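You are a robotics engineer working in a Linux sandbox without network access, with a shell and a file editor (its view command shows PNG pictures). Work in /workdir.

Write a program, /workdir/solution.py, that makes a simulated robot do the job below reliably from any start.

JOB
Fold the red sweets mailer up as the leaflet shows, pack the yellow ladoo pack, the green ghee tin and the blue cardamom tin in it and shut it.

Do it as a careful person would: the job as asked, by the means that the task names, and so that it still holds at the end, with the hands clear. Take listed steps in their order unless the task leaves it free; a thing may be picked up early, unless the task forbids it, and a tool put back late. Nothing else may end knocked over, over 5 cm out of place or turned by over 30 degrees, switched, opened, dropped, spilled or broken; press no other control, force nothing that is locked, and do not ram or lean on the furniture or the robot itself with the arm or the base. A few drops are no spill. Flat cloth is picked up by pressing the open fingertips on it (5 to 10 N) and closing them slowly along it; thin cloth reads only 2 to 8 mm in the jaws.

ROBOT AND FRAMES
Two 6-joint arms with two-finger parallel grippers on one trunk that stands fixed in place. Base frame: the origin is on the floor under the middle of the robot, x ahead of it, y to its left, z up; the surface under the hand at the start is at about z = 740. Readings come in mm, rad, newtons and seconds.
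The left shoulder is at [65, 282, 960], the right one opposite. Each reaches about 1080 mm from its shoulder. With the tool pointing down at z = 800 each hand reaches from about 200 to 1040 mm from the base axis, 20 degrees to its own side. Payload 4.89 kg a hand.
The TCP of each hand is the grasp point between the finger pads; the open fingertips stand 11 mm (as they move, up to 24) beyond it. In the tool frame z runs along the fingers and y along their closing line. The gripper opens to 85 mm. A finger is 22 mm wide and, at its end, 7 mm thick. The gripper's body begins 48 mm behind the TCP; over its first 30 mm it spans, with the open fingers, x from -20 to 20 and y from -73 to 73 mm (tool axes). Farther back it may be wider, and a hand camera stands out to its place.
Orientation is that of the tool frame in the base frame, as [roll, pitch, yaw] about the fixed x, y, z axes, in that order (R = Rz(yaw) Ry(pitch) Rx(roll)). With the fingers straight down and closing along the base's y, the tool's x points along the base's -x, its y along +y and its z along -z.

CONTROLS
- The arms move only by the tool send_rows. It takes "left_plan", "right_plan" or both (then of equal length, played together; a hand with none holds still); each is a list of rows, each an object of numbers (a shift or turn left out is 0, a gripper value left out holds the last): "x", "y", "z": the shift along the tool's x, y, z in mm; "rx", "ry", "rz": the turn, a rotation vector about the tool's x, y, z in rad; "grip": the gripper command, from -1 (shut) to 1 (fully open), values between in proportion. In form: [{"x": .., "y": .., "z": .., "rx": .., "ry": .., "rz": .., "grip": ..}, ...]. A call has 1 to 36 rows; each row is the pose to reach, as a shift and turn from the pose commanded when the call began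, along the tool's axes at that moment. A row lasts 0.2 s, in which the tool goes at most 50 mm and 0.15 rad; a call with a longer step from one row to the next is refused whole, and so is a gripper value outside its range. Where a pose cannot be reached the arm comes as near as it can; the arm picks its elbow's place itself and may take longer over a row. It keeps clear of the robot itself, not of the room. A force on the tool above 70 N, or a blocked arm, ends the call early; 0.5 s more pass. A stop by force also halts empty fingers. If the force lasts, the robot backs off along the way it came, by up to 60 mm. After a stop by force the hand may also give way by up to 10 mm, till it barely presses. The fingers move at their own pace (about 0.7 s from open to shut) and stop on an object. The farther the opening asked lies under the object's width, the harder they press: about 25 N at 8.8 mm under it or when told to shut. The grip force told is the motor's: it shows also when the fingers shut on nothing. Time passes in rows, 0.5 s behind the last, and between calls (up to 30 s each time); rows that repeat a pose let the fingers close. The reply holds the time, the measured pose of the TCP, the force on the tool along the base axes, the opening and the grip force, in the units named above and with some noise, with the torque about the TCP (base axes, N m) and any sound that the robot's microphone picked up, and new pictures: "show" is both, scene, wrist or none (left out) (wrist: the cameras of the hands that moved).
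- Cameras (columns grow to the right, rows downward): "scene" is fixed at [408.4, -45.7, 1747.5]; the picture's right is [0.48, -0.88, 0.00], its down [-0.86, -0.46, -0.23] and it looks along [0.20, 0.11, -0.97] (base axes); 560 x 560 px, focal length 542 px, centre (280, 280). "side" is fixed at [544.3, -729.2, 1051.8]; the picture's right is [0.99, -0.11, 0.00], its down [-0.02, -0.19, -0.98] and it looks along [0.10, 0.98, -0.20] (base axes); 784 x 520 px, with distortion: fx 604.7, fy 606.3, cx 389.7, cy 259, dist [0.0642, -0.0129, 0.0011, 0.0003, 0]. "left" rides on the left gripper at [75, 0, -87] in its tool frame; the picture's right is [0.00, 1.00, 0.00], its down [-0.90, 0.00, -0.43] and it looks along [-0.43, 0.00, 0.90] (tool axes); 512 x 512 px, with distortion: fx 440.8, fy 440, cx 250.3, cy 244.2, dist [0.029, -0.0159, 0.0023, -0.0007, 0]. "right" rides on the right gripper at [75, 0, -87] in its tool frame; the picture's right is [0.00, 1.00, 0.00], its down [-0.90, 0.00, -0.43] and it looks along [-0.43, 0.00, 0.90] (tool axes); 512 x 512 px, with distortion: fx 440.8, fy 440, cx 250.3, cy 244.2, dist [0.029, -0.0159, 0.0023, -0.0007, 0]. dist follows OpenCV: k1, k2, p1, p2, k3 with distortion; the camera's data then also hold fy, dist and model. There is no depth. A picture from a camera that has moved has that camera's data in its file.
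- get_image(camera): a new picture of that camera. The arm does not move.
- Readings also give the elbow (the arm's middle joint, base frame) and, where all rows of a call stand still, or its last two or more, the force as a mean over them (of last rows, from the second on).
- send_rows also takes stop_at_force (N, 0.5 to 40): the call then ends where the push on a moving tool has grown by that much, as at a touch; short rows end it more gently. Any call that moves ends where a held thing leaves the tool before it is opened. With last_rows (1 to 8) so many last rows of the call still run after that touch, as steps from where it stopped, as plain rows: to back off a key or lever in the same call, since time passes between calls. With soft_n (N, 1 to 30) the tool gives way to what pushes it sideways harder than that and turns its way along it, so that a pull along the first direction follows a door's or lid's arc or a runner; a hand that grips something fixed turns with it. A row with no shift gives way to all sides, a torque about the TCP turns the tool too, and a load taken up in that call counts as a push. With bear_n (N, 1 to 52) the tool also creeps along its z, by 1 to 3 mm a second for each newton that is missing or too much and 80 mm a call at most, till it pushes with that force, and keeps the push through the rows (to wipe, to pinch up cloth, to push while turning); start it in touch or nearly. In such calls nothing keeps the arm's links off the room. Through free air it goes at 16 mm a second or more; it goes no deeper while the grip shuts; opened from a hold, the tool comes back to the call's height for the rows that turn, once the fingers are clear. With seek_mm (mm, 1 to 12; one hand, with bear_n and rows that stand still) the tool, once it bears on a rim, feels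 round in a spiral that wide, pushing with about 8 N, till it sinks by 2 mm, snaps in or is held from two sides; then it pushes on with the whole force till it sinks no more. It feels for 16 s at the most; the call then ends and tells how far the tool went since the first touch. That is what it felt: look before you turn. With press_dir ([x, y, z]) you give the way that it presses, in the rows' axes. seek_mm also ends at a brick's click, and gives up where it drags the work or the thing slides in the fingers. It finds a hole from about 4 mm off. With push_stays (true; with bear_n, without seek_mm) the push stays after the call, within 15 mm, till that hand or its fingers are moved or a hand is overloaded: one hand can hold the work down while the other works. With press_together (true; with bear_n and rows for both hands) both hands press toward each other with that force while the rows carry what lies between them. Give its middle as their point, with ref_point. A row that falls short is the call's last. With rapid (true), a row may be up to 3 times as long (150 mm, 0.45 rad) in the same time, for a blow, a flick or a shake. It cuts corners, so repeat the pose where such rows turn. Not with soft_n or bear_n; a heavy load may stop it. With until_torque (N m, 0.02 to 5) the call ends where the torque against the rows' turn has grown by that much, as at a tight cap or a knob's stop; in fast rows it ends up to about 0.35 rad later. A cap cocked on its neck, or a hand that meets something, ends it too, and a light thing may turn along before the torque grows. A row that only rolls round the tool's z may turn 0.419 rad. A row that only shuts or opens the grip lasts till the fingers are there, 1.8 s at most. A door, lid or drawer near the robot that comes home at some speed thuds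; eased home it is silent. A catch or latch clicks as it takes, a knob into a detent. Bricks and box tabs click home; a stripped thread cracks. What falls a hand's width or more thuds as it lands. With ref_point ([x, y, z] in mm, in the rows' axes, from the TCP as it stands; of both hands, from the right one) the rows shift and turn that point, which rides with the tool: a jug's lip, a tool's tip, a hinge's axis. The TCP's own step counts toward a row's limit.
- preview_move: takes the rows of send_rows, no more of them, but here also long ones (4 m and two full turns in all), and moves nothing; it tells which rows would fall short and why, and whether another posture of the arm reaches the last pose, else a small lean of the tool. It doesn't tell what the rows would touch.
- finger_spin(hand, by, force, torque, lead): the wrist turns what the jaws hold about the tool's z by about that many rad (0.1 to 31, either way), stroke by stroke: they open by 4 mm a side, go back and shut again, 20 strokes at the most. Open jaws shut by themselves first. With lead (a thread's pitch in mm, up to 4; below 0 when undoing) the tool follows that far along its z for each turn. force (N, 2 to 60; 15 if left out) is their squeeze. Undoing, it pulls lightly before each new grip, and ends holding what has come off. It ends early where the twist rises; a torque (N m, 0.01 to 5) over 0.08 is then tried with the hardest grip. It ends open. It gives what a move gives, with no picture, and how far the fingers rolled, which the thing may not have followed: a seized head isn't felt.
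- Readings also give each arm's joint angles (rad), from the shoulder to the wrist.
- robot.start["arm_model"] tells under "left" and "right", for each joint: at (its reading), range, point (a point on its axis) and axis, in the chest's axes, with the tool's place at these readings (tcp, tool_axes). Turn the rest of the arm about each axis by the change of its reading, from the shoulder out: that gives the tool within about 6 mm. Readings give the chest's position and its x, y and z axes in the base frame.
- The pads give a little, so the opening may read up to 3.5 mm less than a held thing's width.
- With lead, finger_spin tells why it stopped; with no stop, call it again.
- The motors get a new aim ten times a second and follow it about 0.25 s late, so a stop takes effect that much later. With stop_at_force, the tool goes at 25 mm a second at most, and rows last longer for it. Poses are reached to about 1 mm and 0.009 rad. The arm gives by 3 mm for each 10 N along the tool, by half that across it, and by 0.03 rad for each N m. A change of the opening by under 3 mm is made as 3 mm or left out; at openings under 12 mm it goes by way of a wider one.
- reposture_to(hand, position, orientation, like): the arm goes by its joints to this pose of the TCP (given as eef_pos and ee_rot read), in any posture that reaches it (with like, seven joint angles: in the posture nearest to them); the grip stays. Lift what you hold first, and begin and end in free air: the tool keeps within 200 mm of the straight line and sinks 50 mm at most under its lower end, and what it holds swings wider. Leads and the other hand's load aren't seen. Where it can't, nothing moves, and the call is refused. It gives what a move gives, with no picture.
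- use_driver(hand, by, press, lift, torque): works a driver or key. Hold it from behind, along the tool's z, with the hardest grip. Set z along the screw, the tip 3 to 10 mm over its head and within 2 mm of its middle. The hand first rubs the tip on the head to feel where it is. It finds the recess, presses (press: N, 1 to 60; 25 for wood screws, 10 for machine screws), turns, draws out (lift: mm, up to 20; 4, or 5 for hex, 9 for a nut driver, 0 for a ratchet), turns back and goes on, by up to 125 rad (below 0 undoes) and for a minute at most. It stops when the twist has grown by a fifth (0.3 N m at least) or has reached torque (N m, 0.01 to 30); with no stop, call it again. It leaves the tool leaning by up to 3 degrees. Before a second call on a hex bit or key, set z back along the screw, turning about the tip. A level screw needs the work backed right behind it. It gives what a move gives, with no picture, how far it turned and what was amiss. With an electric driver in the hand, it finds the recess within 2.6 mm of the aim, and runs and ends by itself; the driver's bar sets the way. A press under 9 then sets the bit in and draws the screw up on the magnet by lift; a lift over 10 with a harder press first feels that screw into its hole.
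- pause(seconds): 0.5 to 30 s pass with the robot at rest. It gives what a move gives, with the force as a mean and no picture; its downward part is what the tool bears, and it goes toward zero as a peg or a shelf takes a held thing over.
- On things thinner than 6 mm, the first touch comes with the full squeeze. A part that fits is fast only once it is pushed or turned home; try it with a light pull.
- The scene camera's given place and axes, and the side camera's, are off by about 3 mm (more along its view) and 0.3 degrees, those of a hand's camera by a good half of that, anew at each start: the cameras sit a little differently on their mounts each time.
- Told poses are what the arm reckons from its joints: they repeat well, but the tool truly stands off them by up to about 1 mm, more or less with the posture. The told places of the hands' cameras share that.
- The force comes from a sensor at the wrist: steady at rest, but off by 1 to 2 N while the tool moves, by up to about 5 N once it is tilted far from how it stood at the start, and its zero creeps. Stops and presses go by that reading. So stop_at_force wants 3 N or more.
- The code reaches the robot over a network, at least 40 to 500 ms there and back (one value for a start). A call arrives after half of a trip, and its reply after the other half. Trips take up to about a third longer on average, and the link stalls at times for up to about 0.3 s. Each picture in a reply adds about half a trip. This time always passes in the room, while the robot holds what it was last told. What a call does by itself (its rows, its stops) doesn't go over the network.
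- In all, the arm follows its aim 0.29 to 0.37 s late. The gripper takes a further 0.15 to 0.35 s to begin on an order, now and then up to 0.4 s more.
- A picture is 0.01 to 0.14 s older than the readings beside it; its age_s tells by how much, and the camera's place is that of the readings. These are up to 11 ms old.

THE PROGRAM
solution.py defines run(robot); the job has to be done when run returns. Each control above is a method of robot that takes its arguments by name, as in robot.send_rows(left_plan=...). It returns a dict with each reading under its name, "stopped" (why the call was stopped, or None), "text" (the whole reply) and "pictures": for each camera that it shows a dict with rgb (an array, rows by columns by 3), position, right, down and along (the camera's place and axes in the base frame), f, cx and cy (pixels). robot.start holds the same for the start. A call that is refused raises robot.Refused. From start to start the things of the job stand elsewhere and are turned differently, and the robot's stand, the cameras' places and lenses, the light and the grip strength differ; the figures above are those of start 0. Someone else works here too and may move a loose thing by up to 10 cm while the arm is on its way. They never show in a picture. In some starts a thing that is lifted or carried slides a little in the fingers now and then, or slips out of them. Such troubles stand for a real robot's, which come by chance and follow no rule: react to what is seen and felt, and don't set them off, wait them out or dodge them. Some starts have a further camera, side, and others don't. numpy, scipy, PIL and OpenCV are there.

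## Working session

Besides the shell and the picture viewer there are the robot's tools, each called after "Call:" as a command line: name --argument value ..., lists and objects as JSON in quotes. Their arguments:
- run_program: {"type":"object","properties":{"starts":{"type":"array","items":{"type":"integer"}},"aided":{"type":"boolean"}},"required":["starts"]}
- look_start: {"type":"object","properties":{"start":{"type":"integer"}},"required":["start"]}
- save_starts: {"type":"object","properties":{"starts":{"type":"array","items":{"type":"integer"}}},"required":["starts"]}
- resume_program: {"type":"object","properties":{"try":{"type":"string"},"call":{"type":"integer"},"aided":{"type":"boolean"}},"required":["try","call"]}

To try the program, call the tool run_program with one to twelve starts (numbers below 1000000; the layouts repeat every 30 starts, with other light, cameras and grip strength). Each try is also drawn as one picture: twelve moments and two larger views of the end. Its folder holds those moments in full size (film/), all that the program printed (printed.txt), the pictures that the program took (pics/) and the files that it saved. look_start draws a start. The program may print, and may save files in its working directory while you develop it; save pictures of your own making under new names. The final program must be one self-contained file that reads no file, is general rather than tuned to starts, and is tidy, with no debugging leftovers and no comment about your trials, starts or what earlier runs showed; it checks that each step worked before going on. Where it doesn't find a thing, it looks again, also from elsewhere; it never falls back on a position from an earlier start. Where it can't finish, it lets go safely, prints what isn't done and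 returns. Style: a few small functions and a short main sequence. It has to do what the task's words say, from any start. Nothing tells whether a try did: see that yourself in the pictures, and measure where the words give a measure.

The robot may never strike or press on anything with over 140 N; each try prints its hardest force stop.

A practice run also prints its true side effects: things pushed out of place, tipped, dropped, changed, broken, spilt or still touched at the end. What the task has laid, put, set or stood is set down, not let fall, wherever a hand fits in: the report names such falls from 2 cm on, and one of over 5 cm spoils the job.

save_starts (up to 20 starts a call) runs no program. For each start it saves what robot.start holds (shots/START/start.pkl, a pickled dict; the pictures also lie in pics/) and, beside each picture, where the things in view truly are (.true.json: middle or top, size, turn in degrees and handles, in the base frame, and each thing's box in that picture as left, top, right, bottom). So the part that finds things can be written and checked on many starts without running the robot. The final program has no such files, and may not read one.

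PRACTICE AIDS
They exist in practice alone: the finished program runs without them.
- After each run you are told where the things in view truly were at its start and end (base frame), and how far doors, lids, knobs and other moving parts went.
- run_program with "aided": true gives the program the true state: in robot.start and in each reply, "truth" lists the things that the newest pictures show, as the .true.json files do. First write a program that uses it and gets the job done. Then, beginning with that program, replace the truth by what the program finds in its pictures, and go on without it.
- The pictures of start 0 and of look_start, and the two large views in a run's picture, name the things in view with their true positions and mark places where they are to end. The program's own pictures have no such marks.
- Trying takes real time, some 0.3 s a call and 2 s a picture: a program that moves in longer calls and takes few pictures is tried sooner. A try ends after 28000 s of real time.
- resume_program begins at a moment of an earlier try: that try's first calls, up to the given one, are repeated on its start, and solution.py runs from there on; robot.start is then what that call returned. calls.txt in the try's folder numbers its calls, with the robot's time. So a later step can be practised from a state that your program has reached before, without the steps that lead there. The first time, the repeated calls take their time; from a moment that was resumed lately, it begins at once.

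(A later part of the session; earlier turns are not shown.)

View /workdir/v/scene_0.png

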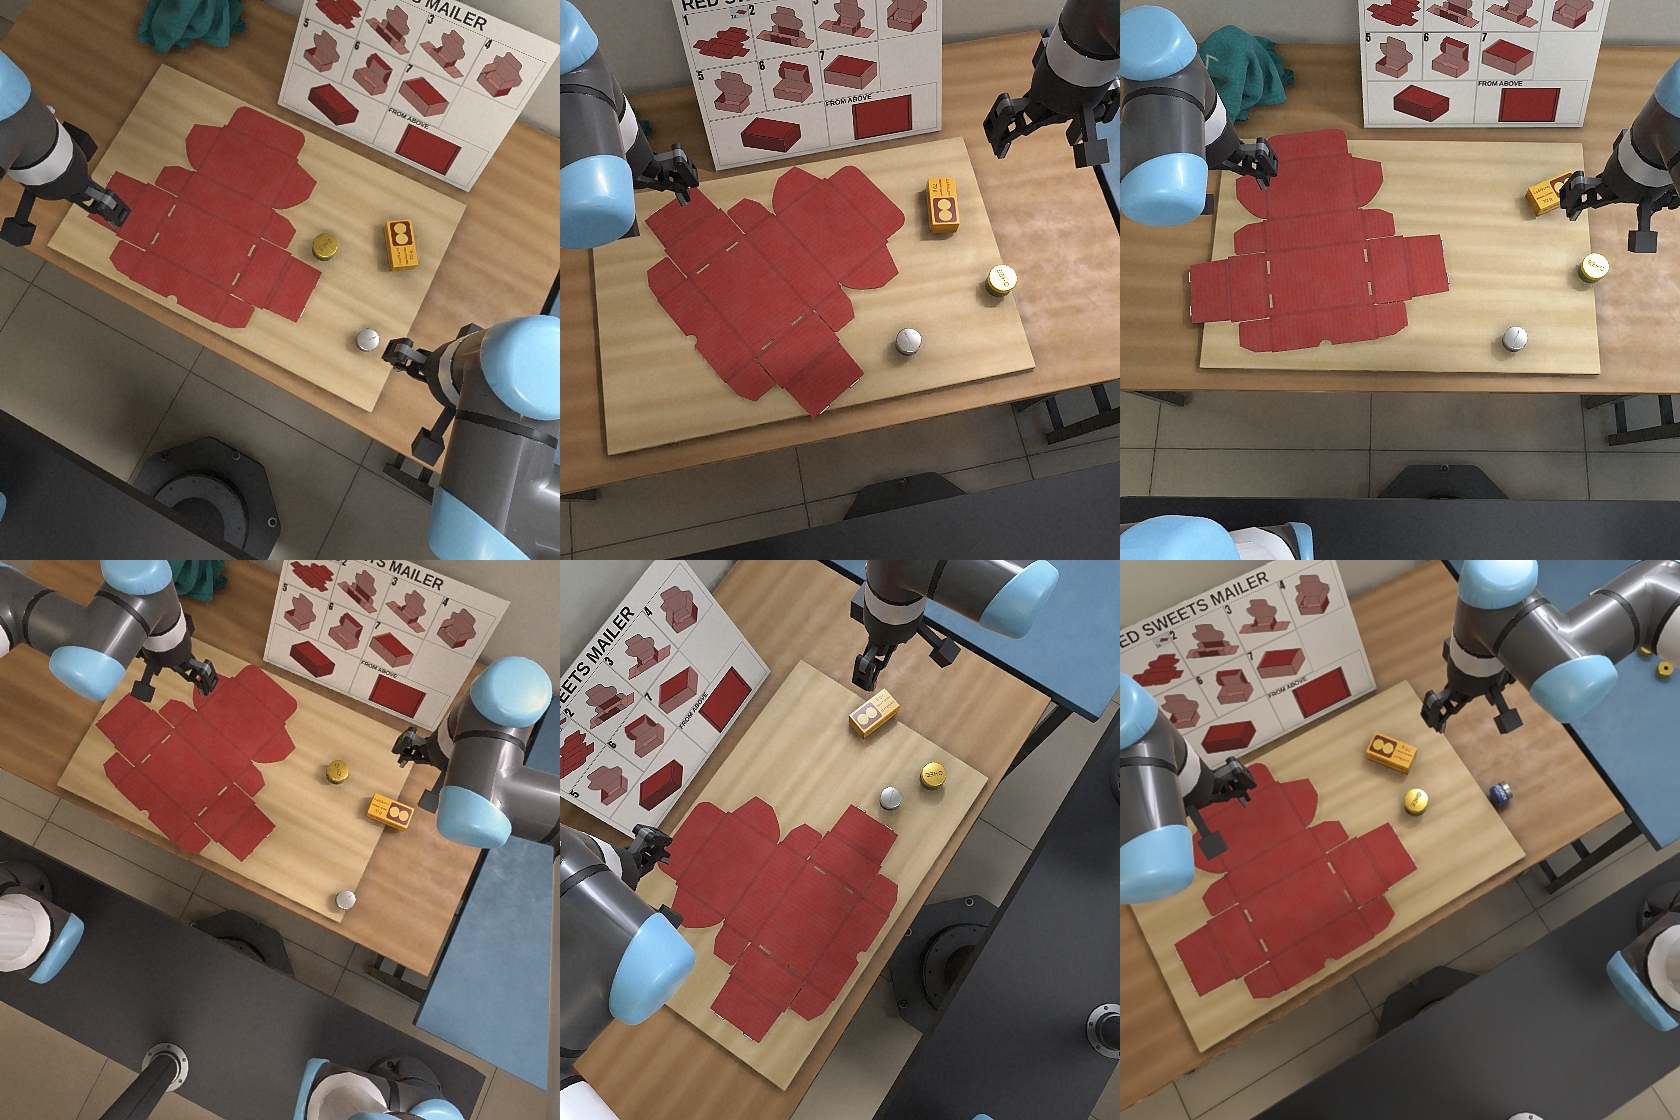

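View /workdir/v/scene_6.png

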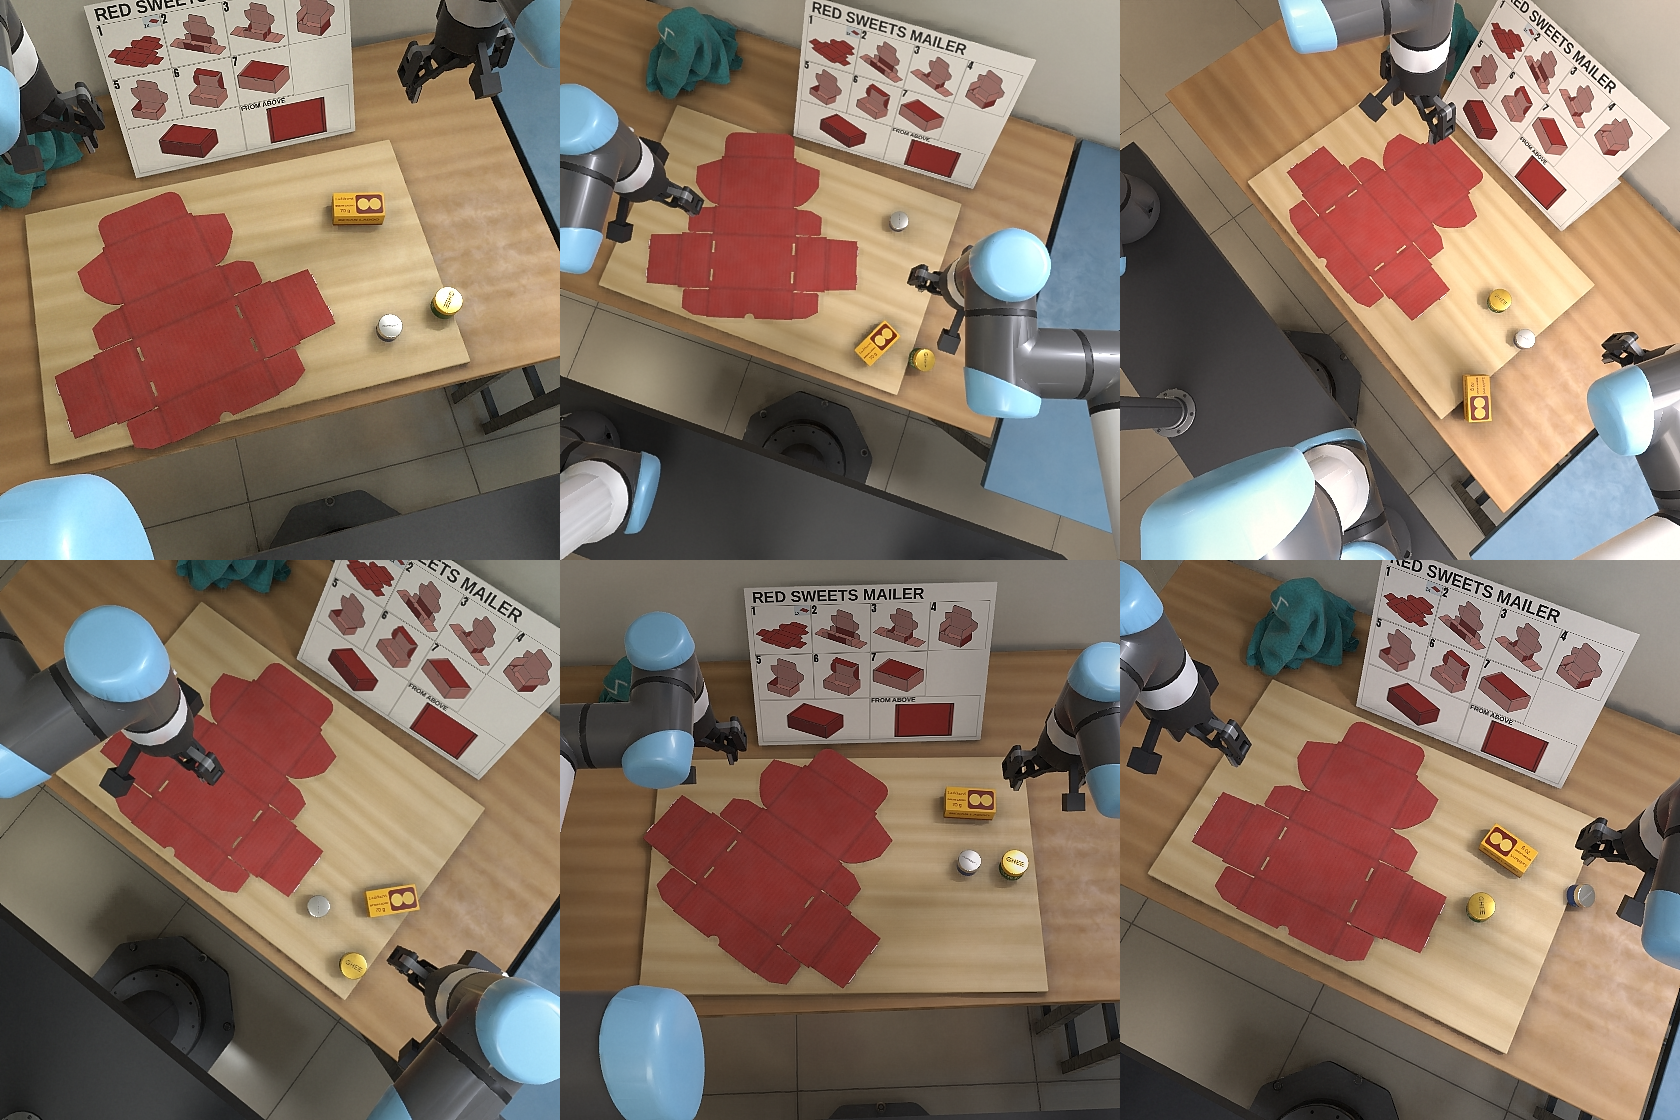

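View /workdir/v/scene_12.png

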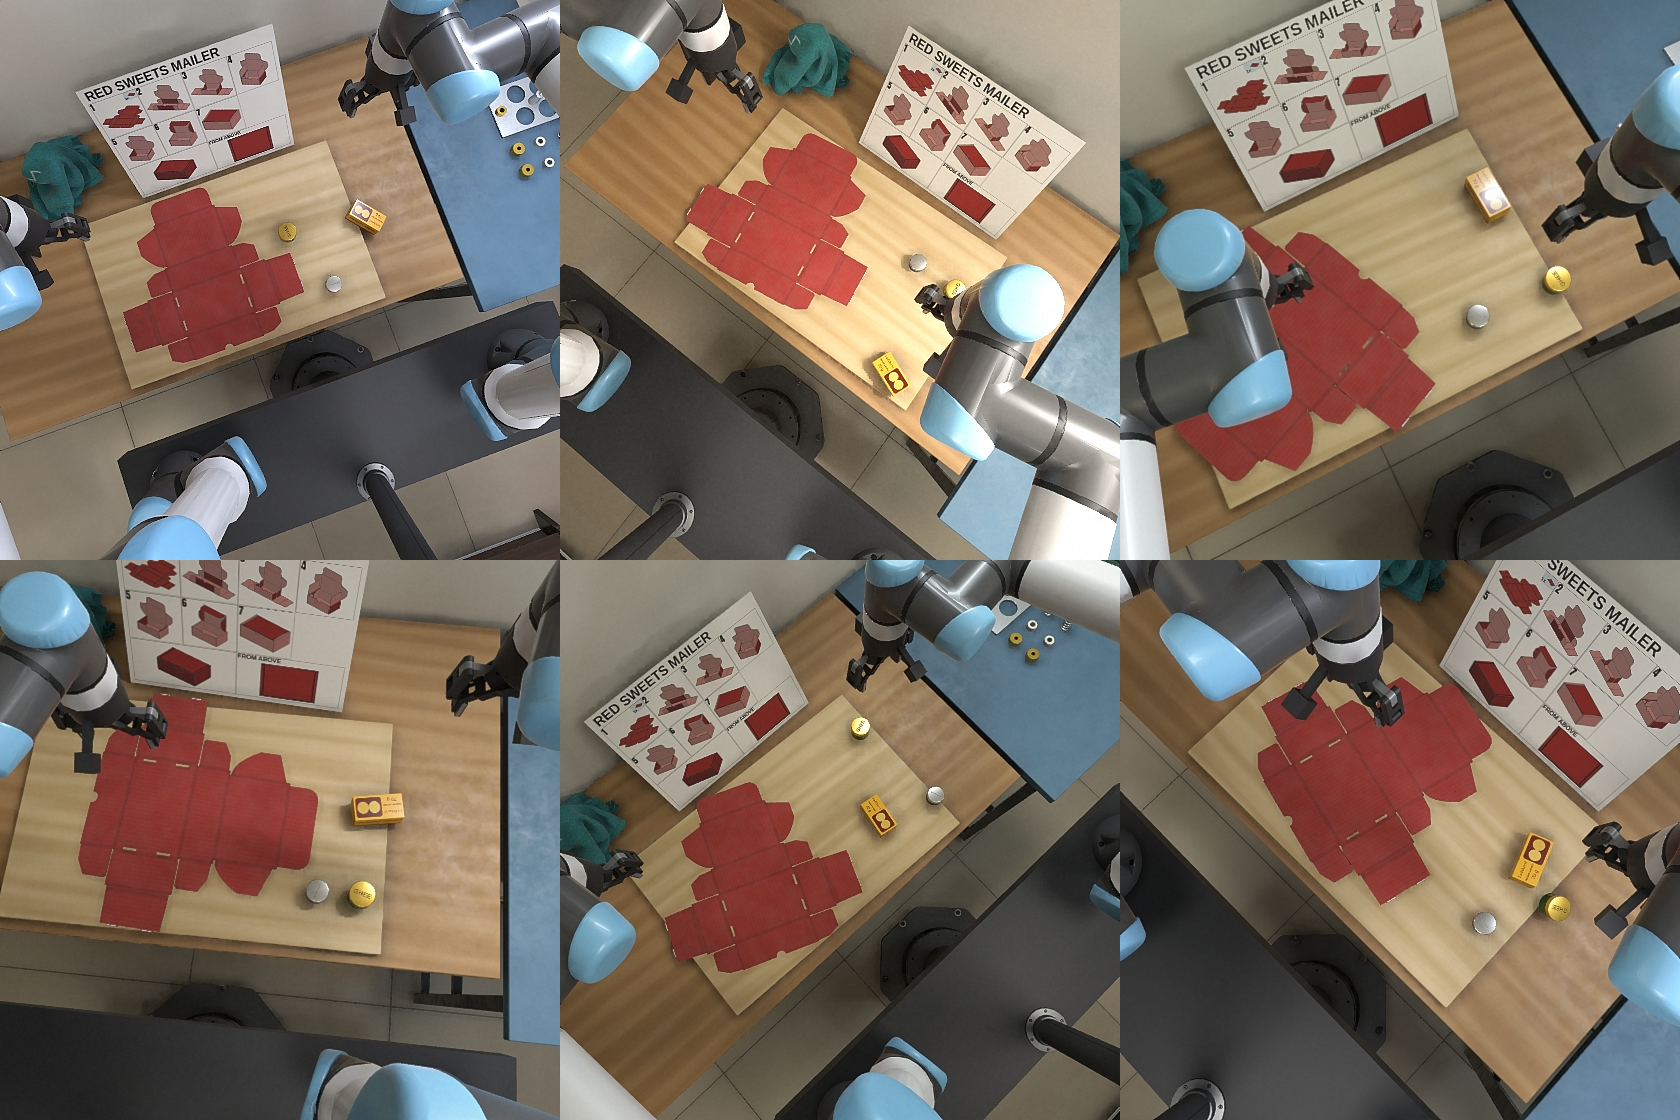

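```bash
cd /workdir && python3 -c "
import json,pickle,numpy as np
for s in range(30):
    st=pickle.load(open(f'shots/{s}/start.pkl','rb'))
    T={}
    for c in st['pictures']:
        for t in json.load(open(f'shots/{s}/pics/000_{c}.true.json'))['things']: T[t['name']]=t
    print(s,[(n.split()[1],T[n].get('tilt'),T[n].get('foot_top_z')) for n in T if 'mailer' not in n and 'board' not in n and 'shirt' not in n], st['pictures']['scene']['position'],st['pictures']['scene']['f'], st['pictures']['left']['f'])
    if s==8:
        for n in T: print(T[n])
"
```

```text
0 [('ladoo', 0, [752.0, 788.0]), ('ghee', 0, [752.0, 788.0]), ('cardamom', 0, [752.0, 782.0])] [ 408.4  -45.7 1747.5] 542.1 440.8
1 [('ladoo', 0, [752.0, 788.0]), ('ghee', 0, [752.0, 788.0]), ('cardamom', 0, [752.0, 782.0])] [ 176.3  172.6 1730.6] 623.0 440.8
2 [('ladoo', 0, [752.0, 788.0]), ('ghee', 0, [752.0, 788.0]), ('cardamom', 0, [752.0, 782.0])] [ 201.4  115.5 1795.5] 617.8 440.8
3 [('ladoo', 0, [752.0, 788.0]), ('ghee', 0, [752.0, 788.0]), ('cardamom', 0, [752.0, 782.0])] [ 245.6  -75.1 1804.7] 498.5 440.8
4 [('ladoo', 0, [752.0, 788.0]), ('ghee', 0, [752.0, 788.0]), ('cardamom', 0, [752.0, 782.0])] [ 380.   115.2 1755.1] 546.7 440.8
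5 [('ladoo', 0, [752.0, 788.0]), ('ghee', 0, [752.0, 788.0]), ('cardamom', 87, [736.0, 783.0])] [ 207.6   58.8 1763.5] 554.9 440.8
6 [('ladoo', 0, [752.0, 788.0]), ('ghee', 0, [752.0, 788.0]), ('cardamom', 0, [752.0, 782.0])] [ 195.4  138.8 1725.6] 613.1 440.8
7 [('ladoo', 0, [752.0, 788.0]), ('ghee', 19, [737.0, 790.0]), ('cardamom', 0, [752.0, 782.0])] [ 405.7    5.1 1787.9] 486.6 440.8
8 [('ladoo', 12, [740.0, 796.0]), ('ghee', 0, [752.0, 788.0]), ('cardamom', 0, [752.0, 782.0])] [ 248.3 -278.9 1759.4] 483.4 440.8
{'name': 'red sweets mailer', 'centre': [441.0, 75.0, 753.0], 'size': [186.0, 118.0, 3.0], 'yaw': -90.0, 'tilt': 0, 'foot_top_z': [752.0, 755.0], 'box': [322, 317, 472, 397]}
{'name': 'yellow ladoo pack', 'centre': [386.0, -351.0, 768.0], 'size': [88.0, 46.0, 36.0], 'yaw': -128.0, 'tilt': 12, 'foot_top_z': [740.0, 796.0], 'box': [507, 245, 564, 269]}
{'name': 'red sweets mailer inside', 'top': [445.0, 75.0, 755.0], 'size': [142.0, 91.0], 'yaw': -90.0}
{'name': 'green ghee tin', 'centre': [553.0, -235.0, 770.0], 'size': [46.0, 46.0, 36.0], 'yaw': -85.0, 'tilt': 0, 'foot_top_z': [752.0, 788.0], 'box': [411, 247, 438, 273]}
{'name': 'blue cardamom tin', 'centre': [539.0, -327.0, 767.0], 'size': [40.0, 40.0, 30.0], 'yaw': 112.0, 'tilt': 0, 'foot_top_z': [752.0, 782.0], 'box': [441, 239, 462, 260]}
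{'name': 'red sweets mailer back wall', 'centre': [532.0, 75.0, 753.0], 'moves': 'turns', 'axis': [0.0, -1.0, 0.0], 'pivot': [500.0, 75.0, 753.0], 'now': -0.0, 'shut_open': [90.0, 0.0], 'box': [280, 309, 392, 371]}
{'name': 'red sweets mailer lid', 'centre': [620.0, 75.0, 753.0], 'moves': 'turns', 'axis': [0.0, -1.0, 0.0], 'pivot': [563.0, 75.0, 753.0], 'now': 0.0, 'shut_open': [90.0, 0.0], 'box': [213, 298, 352, 357]}
{'name': 'pale packing board', 'centre': [524.0, 0.0, 746.0], 'size': [680.0, 440.0, 12.0], 'yaw': -90.0, 'tilt': 0, 'foot_top_z': [740.0, 752.0], 'box': [50, 242, 582, 525]}
{'name': 'red sweets mailer right back ear', 'centre': [530.0, -41.0, 753.0], 'handles': [[526.0, -62.0, 753.0]], 'moves': 'turns', 'axis': [-1.0, 0.0, 0.0], 'pivot': [532.0, -15.0, 753.0], 'now': 0.0, 'shut_open': [90.0, 0.0], 'box': [358, 299, 406, 317]}
{'name': 'red sweets mailer right lid wing', 'centre': [621.0, -30.0, 753.0], 'handles': [[633.0, -53.0, 753.0]], 'moves': 'turns', 'axis': [-1.0, 0.0, 0.0], 'pivot': [619.0, -7.0, 753.0], 'now': 0.0, 'shut_open': [90.0, 0.0], 'box': [293, 289, 354, 311]}
{'name': 'red sweets mailer left back ear', 'centre': [530.0, 191.0, 753.0], 'handles': [[526.0, 212.0, 753.0]], 'moves': 'turns', 'axis': [1.0, 0.0, 0.0], 'pivot': [532.0, 165.0, 753.0], 'now': 0.0, 'shut_open': [90.0, 0.0], 'box': [263, 359, 321, 392]}
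{'name': 'red sweets mailer left lid wing', 'centre': [621.0, 181.0, 753.0], 'handles': [[633.0, 203.0, 753.0]], 'moves': 'turns', 'axis': [1.0, 0.0, 0.0], 'pivot': [619.0, 157.0, 753.0], 'now': 0.0, 'shut_open': [90.0, 0.0], 'box': [199, 339, 283, 368]}
{'name': 'red sweets mailer tuck flap', 'centre': [706.0, 75.0, 753.0], 'handles': [[726.0, 75.0, 753.0]], 'moves': 'turns', 'axis': [0.0, -1.0, 0.0], 'pivot': [678.0, 75.0, 753.0], 'now': 0.0, 'shut_open': [90.0, 0.0], 'box': [192, 294, 287, 338]}
{'name': 'red sweets mailer right outer wall', 'centre': [441.0, -50.0, 753.0], 'moves': 'turns', 'axis': [-1.0, 0.0, 0.0], 'pivot': [441.0, -18.0, 753.0], 'now': 0.0, 'shut_open': [90.0, 0.0], 'box': [394, 301, 488, 334]}
{'name': 'red sweets mailer right wall top', 'centre': [441.0, -85.0, 753.0], 'moves': 'turns', 'axis': [-1.0, 0.0, 0.0], 'pivot': [441.0, -81.0, 753.0], 'now': -0.0, 'shut_open': [90.0, 0.0], 'box': [415, 301, 487, 316]}
{'name': 'red sweets mailer left outer wall', 'centre': [441.0, 200.0, 753.0], 'moves': 'turns', 'axis': [1.0, 0.0, 0.0], 'pivot': [441.0, 168.0, 753.0], 'now': 0.0, 'shut_open': [90.0, 0.0], 'box': [288, 371, 412, 426]}
9 [('ladoo', 0, [752.0, 788.0]), ('ghee', 0, [752.0, 788.0]), ('cardamom', 0, [752.0, 782.0])] [ 457.9 -117.3 1760.7] 551.6 440.8
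10 [('ladoo', 0, [752.0, 788.0]), ('ghee', 0, [752.0, 788.0]), ('cardamom', 0, [752.0, 782.0])] [ 113.2   89.3 2027.1] 769.3 440.8
11 [('ladoo', 0, [752.0, 788.0]), ('ghee', 0, [752.0, 788.0]), ('cardamom', 31, [735.0, 788.0])] [ 365.2  -63.3 1734.9] 587.2 440.8
12 [('ladoo', 11, [740.0, 793.0]), ('ghee', 0, [752.0, 788.0]), ('cardamom', 0, [752.0, 782.0])] [ 353.9   73.6 1783. ] 408.3 440.8
13 [('ladoo', 0, [752.0, 788.0]), ('ghee', 0, [752.0, 788.0]), ('cardamom', 0, [752.0, 782.0])] [ 369.   -88.5 1803.8] 449.2 440.8
14 [('ladoo', 0, [752.0, 788.0]), ('ghee', 0, [752.0, 788.0]), ('cardamom', 0, [752.0, 782.0])] [ 391.3  129.  1808.1] 601.7 440.8
15 [('ladoo', 0, [752.0, 788.0]), ('ghee', 0, [752.0, 788.0]), ('cardamom', 0, [752.0, 782.0])] [ 230.6 -173.9 1752.2] 567.4 440.8
16 [('ladoo', 0, [752.0, 788.0]), ('ghee', 0, [752.0, 788.0]), ('cardamom', 0, [752.0, 782.0])] [ 364.4  181.4 1843.2] 464.2 440.8
17 [('ladoo', 0, [752.0, 788.0]), ('ghee', 22, [736.0, 792.0]), ('cardamom', 0, [752.0, 782.0])] [ 332.   -51.3 1741.3] 547.7 440.8
18 [('ladoo', 0, [752.0, 788.0]), ('ghee', 0, [752.0, 788.0]), ('cardamom', 0, [752.0, 782.0])] [ 114.9  171.4 1773. ] 645.0 440.8
19 [('ladoo', 0, [752.0, 788.0]), ('ghee', 0, [752.0, 788.0]), ('cardamom', 0, [752.0, 782.0])] [ 240.9   14.9 1715.2] 621.1 440.8
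20 [('ladoo', 0, [752.0, 788.0]), ('ghee', 25, [737.0, 793.0]), ('cardamom', 0, [752.0, 782.0])] [ 367.6   75.6 1814.5] 517.7 440.8
21 [('ladoo', 0, [752.0, 788.0]), ('ghee', 0, [752.0, 788.0]), ('cardamom', 0, [752.0, 782.0])] [ 708.   202.8 1831.6] 522.7 440.8
22 [('ladoo', 0, [752.0, 788.0]), ('ghee', 0, [752.0, 788.0]), ('cardamom', 0, [752.0, 782.0])] [ 201.5 -159.4 2065.9] 769.3 440.8
23 [('ladoo', 0, [752.0, 788.0]), ('ghee', 0, [752.0, 788.0]), ('cardamom', 0, [752.0, 782.0])] [ 485.6  -46.2 1751.8] 599.4 440.8
24 [('ladoo', 0, [752.0, 788.0]), ('ghee', 0, [752.0, 788.0]), ('cardamom', 0, [752.0, 782.0])] [ 255.   229.6 1705. ] 517.7 440.8
25 [('ladoo', 0, [752.0, 788.0]), ('ghee', 23, [736.0, 793.0]), ('cardamom', 0, [752.0, 782.0])] [ 150.4   15.4 1732. ] 577.5 440.8
26 [('ladoo', 0, [752.0, 788.0]), ('ghee', 19, [738.0, 789.0]), ('cardamom', 0, [752.0, 782.0])] [ 336.1  207.4 1731.7] 510.8 440.8
27 [('ladoo', 15, [740.0, 793.0]), ('ghee', 0, [752.0, 788.0]), ('cardamom', 0, [752.0, 782.0])] [ 455.3  109.3 1804.7] 490.2 440.8
28 [('ladoo', 0, [752.0, 788.0]), ('ghee', 0, [752.0, 788.0]), ('cardamom', 87, [736.0, 783.0])] [ 430.9   74.3 1772.7] 599.7 440.8
29 [('ladoo', 0, [752.0, 788.0]), ('ghee', 0, [752.0, 788.0]), ('cardamom', 0, [752.0, 782.0])] [ 374.6  -89.6 1793.8] 534.4 440.8
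```

```bash
cd /workdir && cat > geo0.py <<'E'
import json,pickle,numpy as np, collections
acc=collections.defaultdict(list)
for s in range(30):
    st=pickle.load(open(f'shots/{s}/start.pkl','rb'))
    T={}
    for c in st['pictures']:
        for t in json.load(open(f'shots/{s}/pics/000_{c}.true.json'))['things']: T[t['name']]=t
    m=T['red sweets mailer']
    a=np.radians(m['yaw']+90)
    R=np.array([[np.cos(a),-np.sin(a),0],[np.sin(a),np.cos(a),0],[0,0,1]])
    c=np.array(m['centre'])
    for n,t in T.items():
        if 'mailer ' in n:
            for k in ('centre','pivot','top'):
                if k in t: acc[n,k].append(R.T@(np.array(t[k])-c))
            if 'handles' in t: acc[n,'handle'].append(R.T@(np.array(t['handles'][0])-c))
            if 'axis' in t: acc[n,'axis'].append(R.T@(np.array(t['axis'])))
            if 'shut_open' in t: acc[n,'so'].append(np.array(t['shut_open']))
for k in sorted(acc): print(k,len(acc[k]),np.round(np.mean(acc[k],0),1))
E
python3 geo0.py
cat > solution.py <<'E'
import numpy as np
from scipy.spatial.transform import Rotation as Rot
from PIL import Image

def run(robot):
    st=robot.start
    def pose(r,h): return np.array(r[h+'_eef_pos']), Rot.from_euler('xyz',r[h+'_ee_rot']).as_matrix()
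    cur={h:pose(st,h) for h in ('left','right')}
    def go(h,p,R,show=None,grip=None):
        p0,R0=cur[h]
        d=R0.T@(np.array(p)-p0); w=Rot.from_matrix(R0.T@R).as_rotvec()
        n=int(max(np.linalg.norm(d)/40,np.linalg.norm(w)/0.12))+1
        rows=[dict(zip(('x','y','z','rx','ry','rz'),map(float,list(d*k/n)+list(w*k/n)))) for k in range(1,n+1)]
        if grip is not None:
            for r in rows: r['grip']=grip
        rows+= [rows[-1]]*2
        kw={h+'_plan':rows}
        if show: kw['show']=show
        r=robot.send_rows(**kw)
        cur[h]=(np.array(p,float),R)
        print(r['text'])
        return r
    D=np.diag([-1.,1,-1])
    Ry=lambda a: Rot.from_euler('y',a,degrees=True).as_matrix()
    Rz=lambda a: Rot.from_euler('z',a,degrees=True).as_matrix()
    go('left',[600,220,1000],D,'wrist')
    go('left',[720,220,1000],D,'wrist')
    go('left',[560,340,900],D,'wrist')
    go('left',[560,100,900],D,'wrist')
    go('left',[730,220,900],D,'wrist')
    go('left',[600,400,1050],D,'both')
    for y in (-60,40,140):
        for z in (1000,900):
            go('right',[850,y,z],Ry(-35)@D,'wrist')
    go('right',[600,-200,1050],D,'both',grip=-1)
    robot.get_image(camera='side')
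E
```

```text
('mailer leaflet', 'centre') 2 [ 436.8 -105.7  120. ]
('red sweets mailer back wall', 'axis') 29 [ 0. -1.  0.]
('red sweets mailer back wall', 'centre') 29 [90.6  0.1  0. ]
('red sweets mailer back wall', 'pivot') 29 [58.9  0.1  0. ]
('red sweets mailer back wall', 'so') 29 [90.  0.]
('red sweets mailer front wall', 'axis') 15 [-0.  1.  0.]
('red sweets mailer front wall', 'centre') 15 [-90.3  -0.    0. ]
('red sweets mailer front wall', 'pivot') 15 [-59.   0.   0.]
('red sweets mailer front wall', 'so') 15 [90.  0.]
('red sweets mailer inside', 'top') 30 [ 4. -0.  2.]
('red sweets mailer left back ear', 'axis') 30 [1. 0. 0.]
('red sweets mailer left back ear', 'centre') 30 [ 89.1 116.2   0. ]
('red sweets mailer left back ear', 'handle') 30 [ 85.1 137.    0. ]
('red sweets mailer left back ear', 'pivot') 30 [91.2 89.9  0. ]
('red sweets mailer left back ear', 'so') 30 [90.  0.]
('red sweets mailer left front ear', 'axis') 15 [ 1. -0.  0.]
('red sweets mailer left front ear', 'centre') 15 [-89.2 116.2   0. ]
('red sweets mailer left front ear', 'handle') 15 [-85.2 137.    0. ]
('red sweets mailer left front ear', 'pivot') 15 [-91.1  90.    0. ]
('red sweets mailer left front ear', 'so') 15 [90.  0.]
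('red sweets mailer left inner wall', 'axis') 20 [1. 0. 0.]
('red sweets mailer left inner wall', 'centre') 20 [1.000e-01 1.942e+02 0.000e+00]
('red sweets mailer left inner wall', 'handle') 20 [1.000e-01 2.174e+02 0.000e+00]
('red sweets mailer left inner wall', 'pivot') 20 [1.00e-01 1.63e+02 0.00e+00]
('red sweets mailer left inner wall', 'so') 20 [90.  0.]
('red sweets mailer left lid wing', 'axis') 25 [1. 0. 0.]
('red sweets mailer left lid wing', 'centre') 25 [180.  105.7   0. ]
('red sweets mailer left lid wing', 'handle') 25 [192.1 128.1   0. ]
('red sweets mailer left lid wing', 'pivot') 25 [177.7  82.1   0. ]
('red sweets mailer left lid wing', 'so') 25 [90.  0.]
('red sweets mailer left outer wall', 'axis') 30 [1. 0. 0.]
('red sweets mailer left outer wall', 'centre') 30 [ -0.2 125.    0. ]
('red sweets mailer left outer wall', 'pivot') 30 [-0.1 93.2  0. ]
('red sweets mailer left outer wall', 'so') 30 [90.  0.]
('red sweets mailer left wall top', 'axis') 27 [1. 0. 0.]
('red sweets mailer left wall top', 'centre') 27 [  0.  159.8   0. ]
('red sweets mailer left wall top', 'pivot') 27 [ -0.  156.2   0. ]
('red sweets mailer left wall top', 'so') 27 [90.  0.]
('red sweets mailer lid', 'axis') 24 [ 0. -1.  0.]
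('red sweets mailer lid', 'centre') 24 [179.4   0.2   0. ]
('red sweets mailer lid', 'pivot') 24 [1.219e+02 1.000e-01 0.000e+00]
('red sweets mailer lid', 'so') 24 [90.  0.]
('red sweets mailer right back ear', 'axis') 16 [-1. -0.  0.]
('red sweets mailer right back ear', 'centre') 16 [  89.2 -116.2    0. ]
('red sweets mailer right back ear', 'handle') 16 [  85.4 -136.9    0. ]
('red sweets mailer right back ear', 'pivot') 16 [ 91.3 -89.9   0. ]
('red sweets mailer right back ear', 'so') 16 [90.  0.]
('red sweets mailer right front ear', 'axis') 7 [-1.  0.  0.]
('red sweets mailer right front ear', 'centre') 7 [ -89.5 -116.     0. ]
('red sweets mailer right front ear', 'handle') 7 [ -85.4 -136.8    0. ]
('red sweets mailer right front ear', 'pivot') 7 [-91.3 -89.8   0. ]
('red sweets mailer right front ear', 'so') 7 [90.  0.]
('red sweets mailer right inner wall', 'axis') 12 [-1. -0.  0.]
('red sweets mailer right inner wall', 'centre') 12 [ 1.000e-01 -1.943e+02  0.000e+00]
('red sweets mailer right inner wall', 'handle') 12 [   0.3 -217.4    0. ]
('red sweets mailer right inner wall', 'pivot') 12 [   0.2 -163.2    0. ]
('red sweets mailer right inner wall', 'so') 12 [90.  0.]
('red sweets mailer right lid wing', 'axis') 16 [-1. -0.  0.]
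('red sweets mailer right lid wing', 'centre') 16 [ 180.3 -104.6    0. ]
('red sweets mailer right lid wing', 'handle') 16 [ 192.6 -127.4    0. ]
('red sweets mailer right lid wing', 'pivot') 16 [178.1 -81.5   0. ]
('red sweets mailer right lid wing', 'so') 16 [90.  0.]
('red sweets mailer right outer wall', 'axis') 11 [-1. -0.  0.]
('red sweets mailer right outer wall', 'centre') 11 [   0.2 -125.     0. ]
('red sweets mailer right outer wall', 'pivot') 11 [  0.  -93.3   0. ]
('red sweets mailer right outer wall', 'so') 11 [90.  0.]
('red sweets mailer right wall top', 'axis') 10 [-1. -0.  0.]
('red sweets mailer right wall top', 'centre') 10 [   0.4 -160.     0. ]
('red sweets mailer right wall top', 'pivot') 10 [   0.4 -156.3    0. ]
('red sweets mailer right wall top', 'so') 10 [90.  0.]
('red sweets mailer tuck flap', 'axis') 14 [ 0. -1.  0.]
('red sweets mailer tuck flap', 'centre') 14 [264.6   0.4   0. ]
('red sweets mailer tuck flap', 'handle') 14 [284.7   0.6   0. ]
('red sweets mailer tuck flap', 'pivot') 14 [236.6   0.5   0. ]
('red sweets mailer tuck flap', 'so') 14 [90.  0.]
```

Call:
run_program --starts '[0]' --aided true

```text
start 0: the program ran to its end; ended at 31 s after 14 calls; force stops 0; side effects: none; picture: runs/003_start0/film.png
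truly, at the start (base frame, mm): red sweets mailer middle [600.0, 219.0, 753.0], turned -89.0 degrees; yellow ladoo pack middle [768.0, -110.0, 770.0], turned 34.0 degrees; red sweets mailer inside top [604.0, 219.0, 755.0], turned -89.0 degrees; green ghee tin middle [697.0, 12.0, 770.0], turned 160.0 degrees; blue cardamom tin middle [580.0, -134.0, 767.0], turned -45.0 degrees; red sweets mailer left front ear middle [508.0, 333.0, 753.0], turned to -0.0 degrees (shut 90.0, open 0.0); red sweets mailer front wall middle [509.0, 217.0, 753.0], turned to 0.0 degrees (shut 90.0, open 0.0); red sweets mailer left outer wall middle [597.0, 344.0, 753.0], turned to 0.0 degrees (shut 90.0, open 0.0); red sweets mailer left wall top middle [597.0, 378.0, 753.0], turned to -0.0 degrees (shut 90.0, open 0.0); red sweets mailer left inner wall middle [596.0, 413.0, 753.0], turned to -0.0 degrees (shut 90.0, open 0.0); red sweets mailer left back ear middle [687.0, 336.0, 753.0], turned to 0.0 degrees (shut 90.0, open 0.0); red sweets mailer back wall middle [690.0, 220.0, 753.0], turned to -0.0 degrees (shut 90.0, open 0.0); red sweets mailer right front ear middle [512.0, 101.0, 753.0], turned to -0.0 degrees (shut 90.0, open 0.0); red sweets mailer right outer wall middle [602.0, 94.0, 753.0], turned to 0.0 degrees (shut 90.0, open 0.0); pale packing board middle [684.0, 145.0, 746.0], turned -89.0 degrees; red sweets mailer right inner wall middle [603.0, 24.0, 753.0], turned to -0.0 degrees (shut 90.0, open 0.0)
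truly, at the end (base frame, mm): red sweets mailer middle [600.0, 219.0, 753.0], turned -89.0 degrees; yellow ladoo pack middle [768.0, -110.0, 770.0], turned 34.0 degrees; red sweets mailer inside top [604.0, 219.0, 755.0], turned -89.0 degrees; green ghee tin middle [697.0, 12.0, 770.0], turned 160.0 degrees; blue cardamom tin middle [580.0, -134.0, 767.0], turned -45.0 degrees; red sweets mailer left inner wall middle [596.0, 413.0, 753.0], turned to -0.0 degrees (shut 90.0, open 0.0); red sweets mailer left wall top middle [597.0, 378.0, 753.0], turned to -0.0 degrees (shut 90.0, open 0.0); red sweets mailer left outer wall middle [597.0, 344.0, 753.0], turned to 0.0 degrees (shut 90.0, open 0.0); red sweets mailer left back ear middle [687.0, 336.0, 753.0], turned to 0.0 degrees (shut 90.0, open 0.0); red sweets mailer left front ear middle [508.0, 333.0, 753.0], turned to -0.0 degrees (shut 90.0, open 0.0); red sweets mailer left lid wing middle [778.0, 327.0, 753.0], turned to 0.0 degrees (shut 90.0, open 0.0); red sweets mailer back wall middle [690.0, 220.0, 753.0], turned to -0.0 degrees (shut 90.0, open 0.0); red sweets mailer front wall middle [509.0, 217.0, 753.0], turned to 0.0 degrees (shut 90.0, open 0.0); red sweets mailer right inner wall middle [603.0, 24.0, 753.0], turned to -0.0 degrees (shut 90.0, open 0.0); red sweets mailer lid middle [779.0, 222.0, 753.0], turned to 0.0 degrees (shut 90.0, open 0.0); red sweets mailer right wall top middle [602.0, 59.0, 753.0], turned to -0.0 degrees (shut 90.0, open 0.0)
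truly, parts that move: red sweets mailer left front ear turns from 90 (shut) to 0 (open) degrees: -0 at the start, -0 to -0 on the way, -0 at the end; red sweets mailer front wall turns from 90 (shut) to 0 (open) degrees: 0 at the start, 0 to 0 on the way, 0 at the end; red sweets mailer left outer wall turns from 90 (shut) to 0 (open) degrees: 0 at the start, 0 to 0 on the way, 0 at the end; red sweets mailer left wall top turns from 90 (shut) to 0 (open) degrees: -0 at the start, -0 to -0 on the way, -0 at the end; red sweets mailer left inner wall turns from 90 (shut) to 0 (open) degrees: -0 at the start, -0 to -0 on the way, -0 at the end; red sweets mailer left back ear turns from 90 (shut) to 0 (open) degrees: 0 at the start, 0 to 0 on the way, 0 at the end; red sweets mailer back wall turns from 90 (shut) to 0 (open) degrees: -0 at the start, -0 to -0 on the way, -0 at the end; red sweets mailer right front ear turns from 90 (shut) to 0 (open) degrees: -0 at the start, -0 to -0 on the way, -0 at the end
: 24.9
left_eef_pos: [599.9, 400.2, 1050.3]
left_ee_rot: [3.142, 0.0, 3.14]
left_contact_force: [-0.6, -1.5, -0.5]
left_mean force: [-0.34, -1.38, 0.06]
left_torque: [0.21, -0.09, 0.0]
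left_finger_gap: 85.3
left_grasp_force: 0.0
left_joint angles: [-0.213, 0.099, 0.0, 1.705, 1.805, 1.571, -0.215]
left_elbow: [103.0, 421.9, 1382.9]
right_eef_pos: [849.5, 139.7, 999.9]
right_ee_rot: [-3.14, 0.609, 3.138]
right_contact_force: [-0.1, -1.0, -0.1]
right_mean force: [-0.19, -0.19, -0.11]
right_torque: [0.09, -0.01, 0.04]
right_finger_gap: 85.3
right_grasp_force: 0.2
right_joint angles: [0.555, 1.061, 0.0, 0.56, 2.154, 1.88, 0.473]
right_elbow: [371.9, -218.9, 1166.9]
right joints allow a turn about the tool's z of: [2.443, -3.491]
chest position: [0.0, -0.0, 960.1]
chest axes: [[1.0, 0.0, 0.0], [0.0, 1.0, 0.0], [0.0, 0.0, 1.0]]
t: 26.6
left_eef_pos: [600.0, 399.9, 1050.3]
left_ee_rot: [3.142, 0.0, 3.14]
left_contact_force: [-0.5, -0.7, -0.8]
left_mean force: [-0.27, -0.56, -0.43]
left_torque: [0.1, -0.07, -0.01]
left_finger_gap: 85.3
left_grasp_force: 0.1
left_joint angles: [-0.213, 0.099, 0.0, 1.705, 1.805, 1.571, -0.215]
left_elbow: [103.0, 421.9, 1382.9]
right_eef_pos: [850.4, 140.1, 900.6]
right_ee_rot: [-3.14, 0.609, 3.138]
right_contact_force: [-0.5, -0.3, 0.3]
right_mean force: [-0.58, -0.29, -0.12]
right_torque: [0.01, -0.05, 0.0]
right_finger_gap: 85.3
right_grasp_force: 0.1
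right_joint angles: [0.555, 1.124, 0.0, 0.693, 2.351, 1.88, 0.473]
right_elbow: [381.9, -212.0, 1144.0]
right joints allow a turn about the tool's z of: [2.443, -3.491]
chest position: [0.0, -0.0, 960.1]
chest axes: [[1.0, 0.0, 0.0], [0.0, 1.0, 0.0], [0.0, 0.0, 1.0]]
t: 30.2
left_eef_pos: [600.0, 400.0, 1050.2]
left_ee_rot: [3.142, 0.0, 3.14]
left_contact_force: [0.2, -1.3, 0.3]
left_mean force: [0.11, -1.26, 0.11]
left_torque: [0.2, 0.04, 0.0]
left_finger_gap: 85.3
left_grasp_force: 0.1
left_joint angles: [-0.213, 0.099, 0.0, 1.705, 1.805, 1.571, -0.215]
left_elbow: [103.0, 421.9, 1382.9]
right_eef_pos: [599.9, -200.1, 1049.6]
right_ee_rot: [3.14, -0.003, -3.142]
right_contact_force: [0.3, 0.5, -0.9]
right_mean force: [-0.33, -0.28, -0.95]
right_torque: [-0.09, 0.04, 0.01]
right_finger_gap: 0.0
right_grasp_force: 18.6
right_joint angles: [0.154, 0.201, 0.0, 1.587, 1.785, 1.569, 0.154]
right_elbow: [142.9, -400.0, 1376.0]
right joints allow a turn about the tool's z of: [2.793, -3.142]
chest position: [0.0, -0.0, 960.1]
chest axes: [[1.0, 0.0, 0.0], [0.0, 1.0, 0.0], [0.0, 0.0, 1.0]]
```

```bash
cd /workdir && ls runs/003_start0 runs/003_start0/pics runs/003_start0/film; cat runs/003_start0/calls.txt; cat > mont.py <<'E'
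import sys
from PIL import Image, ImageDraw
def mont(files,out,cols=3,scale=1.0):
    ims=[Image.open(f).convert('RGB') for f in files]
    ims=[i.resize((int(i.width*scale),int(i.height*scale)),Image.LANCZOS) for i in ims]
    w=max(i.width for i in ims);h=max(i.height for i in ims)
    cols=min(cols,len(ims))
    W=Image.new('RGB',(w*cols,h*((len(ims)+cols-1)//cols)))
    for k,i in enumerate(ims):
        ImageDraw.Draw(i).text((3,3),files[k].split('/')[-1],fill=(0,255,255))
        W.paste(i,((k%cols)*w,(k//cols)*h))
    W.save(out)
if __name__=='__main__':
    mont(sys.argv[4:],sys.argv[1],int(sys.argv[2]),float(sys.argv[3]))
E
python3 mont.py v/a.png 3 1 $(ls runs/003_start0/pics/*_right.png | tail -7 | head -6);python3 mont.py v/b.png 3 1 $(ls runs/003_start0/pics/*_left.png | head -7 | tail -6)
```

```text
runs/003_start0:
calls.txt
film
film.png
pics
printed.txt
solution.py

runs/003_start0/film:
00_0s.png
01_6s.png
02_6s.png
03_11s.png
04_14s.png
05_14s.png
06_19s.png
07_19s.png
08_25s.png
09_30s.png
10_30s.png
11_31s.png

runs/003_start0/pics:
000_left.json
000_left.png
000_right.json
000_right.png
000_scene.json
000_scene.png
000_side.json
000_side.png
001_left.json
001_left.png
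002_left.json
002_left.png
003_left.json
003_left.png
005_left.json
005_left.png
006_left.json
006_left.png
008_left.json
008_left.png
008_scene.json
008_scene.png
009_right.json
009_right.png
010_right.json
010_right.png
012_right.json
012_right.png
013_right.json
013_right.png
014_right.json
014_right.png
016_right.json
016_right.png
017_right.json
017_right.png
017_scene.json
017_scene.png
018_side.json
018_side.png
1 2.0 s send_rows
2 4.0 s send_rows
3 6.4 s send_rows
4 9.0 s send_rows
5 11.4 s send_rows
6 14.0 s send_rows
7 17.3 s send_rows
8 19.1 s send_rows
9 21.1 s send_rows
10 22.9 s send_rows
11 24.9 s send_rows
12 26.6 s send_rows
13 30.2 s send_rows
14 30.4 s get_image
```

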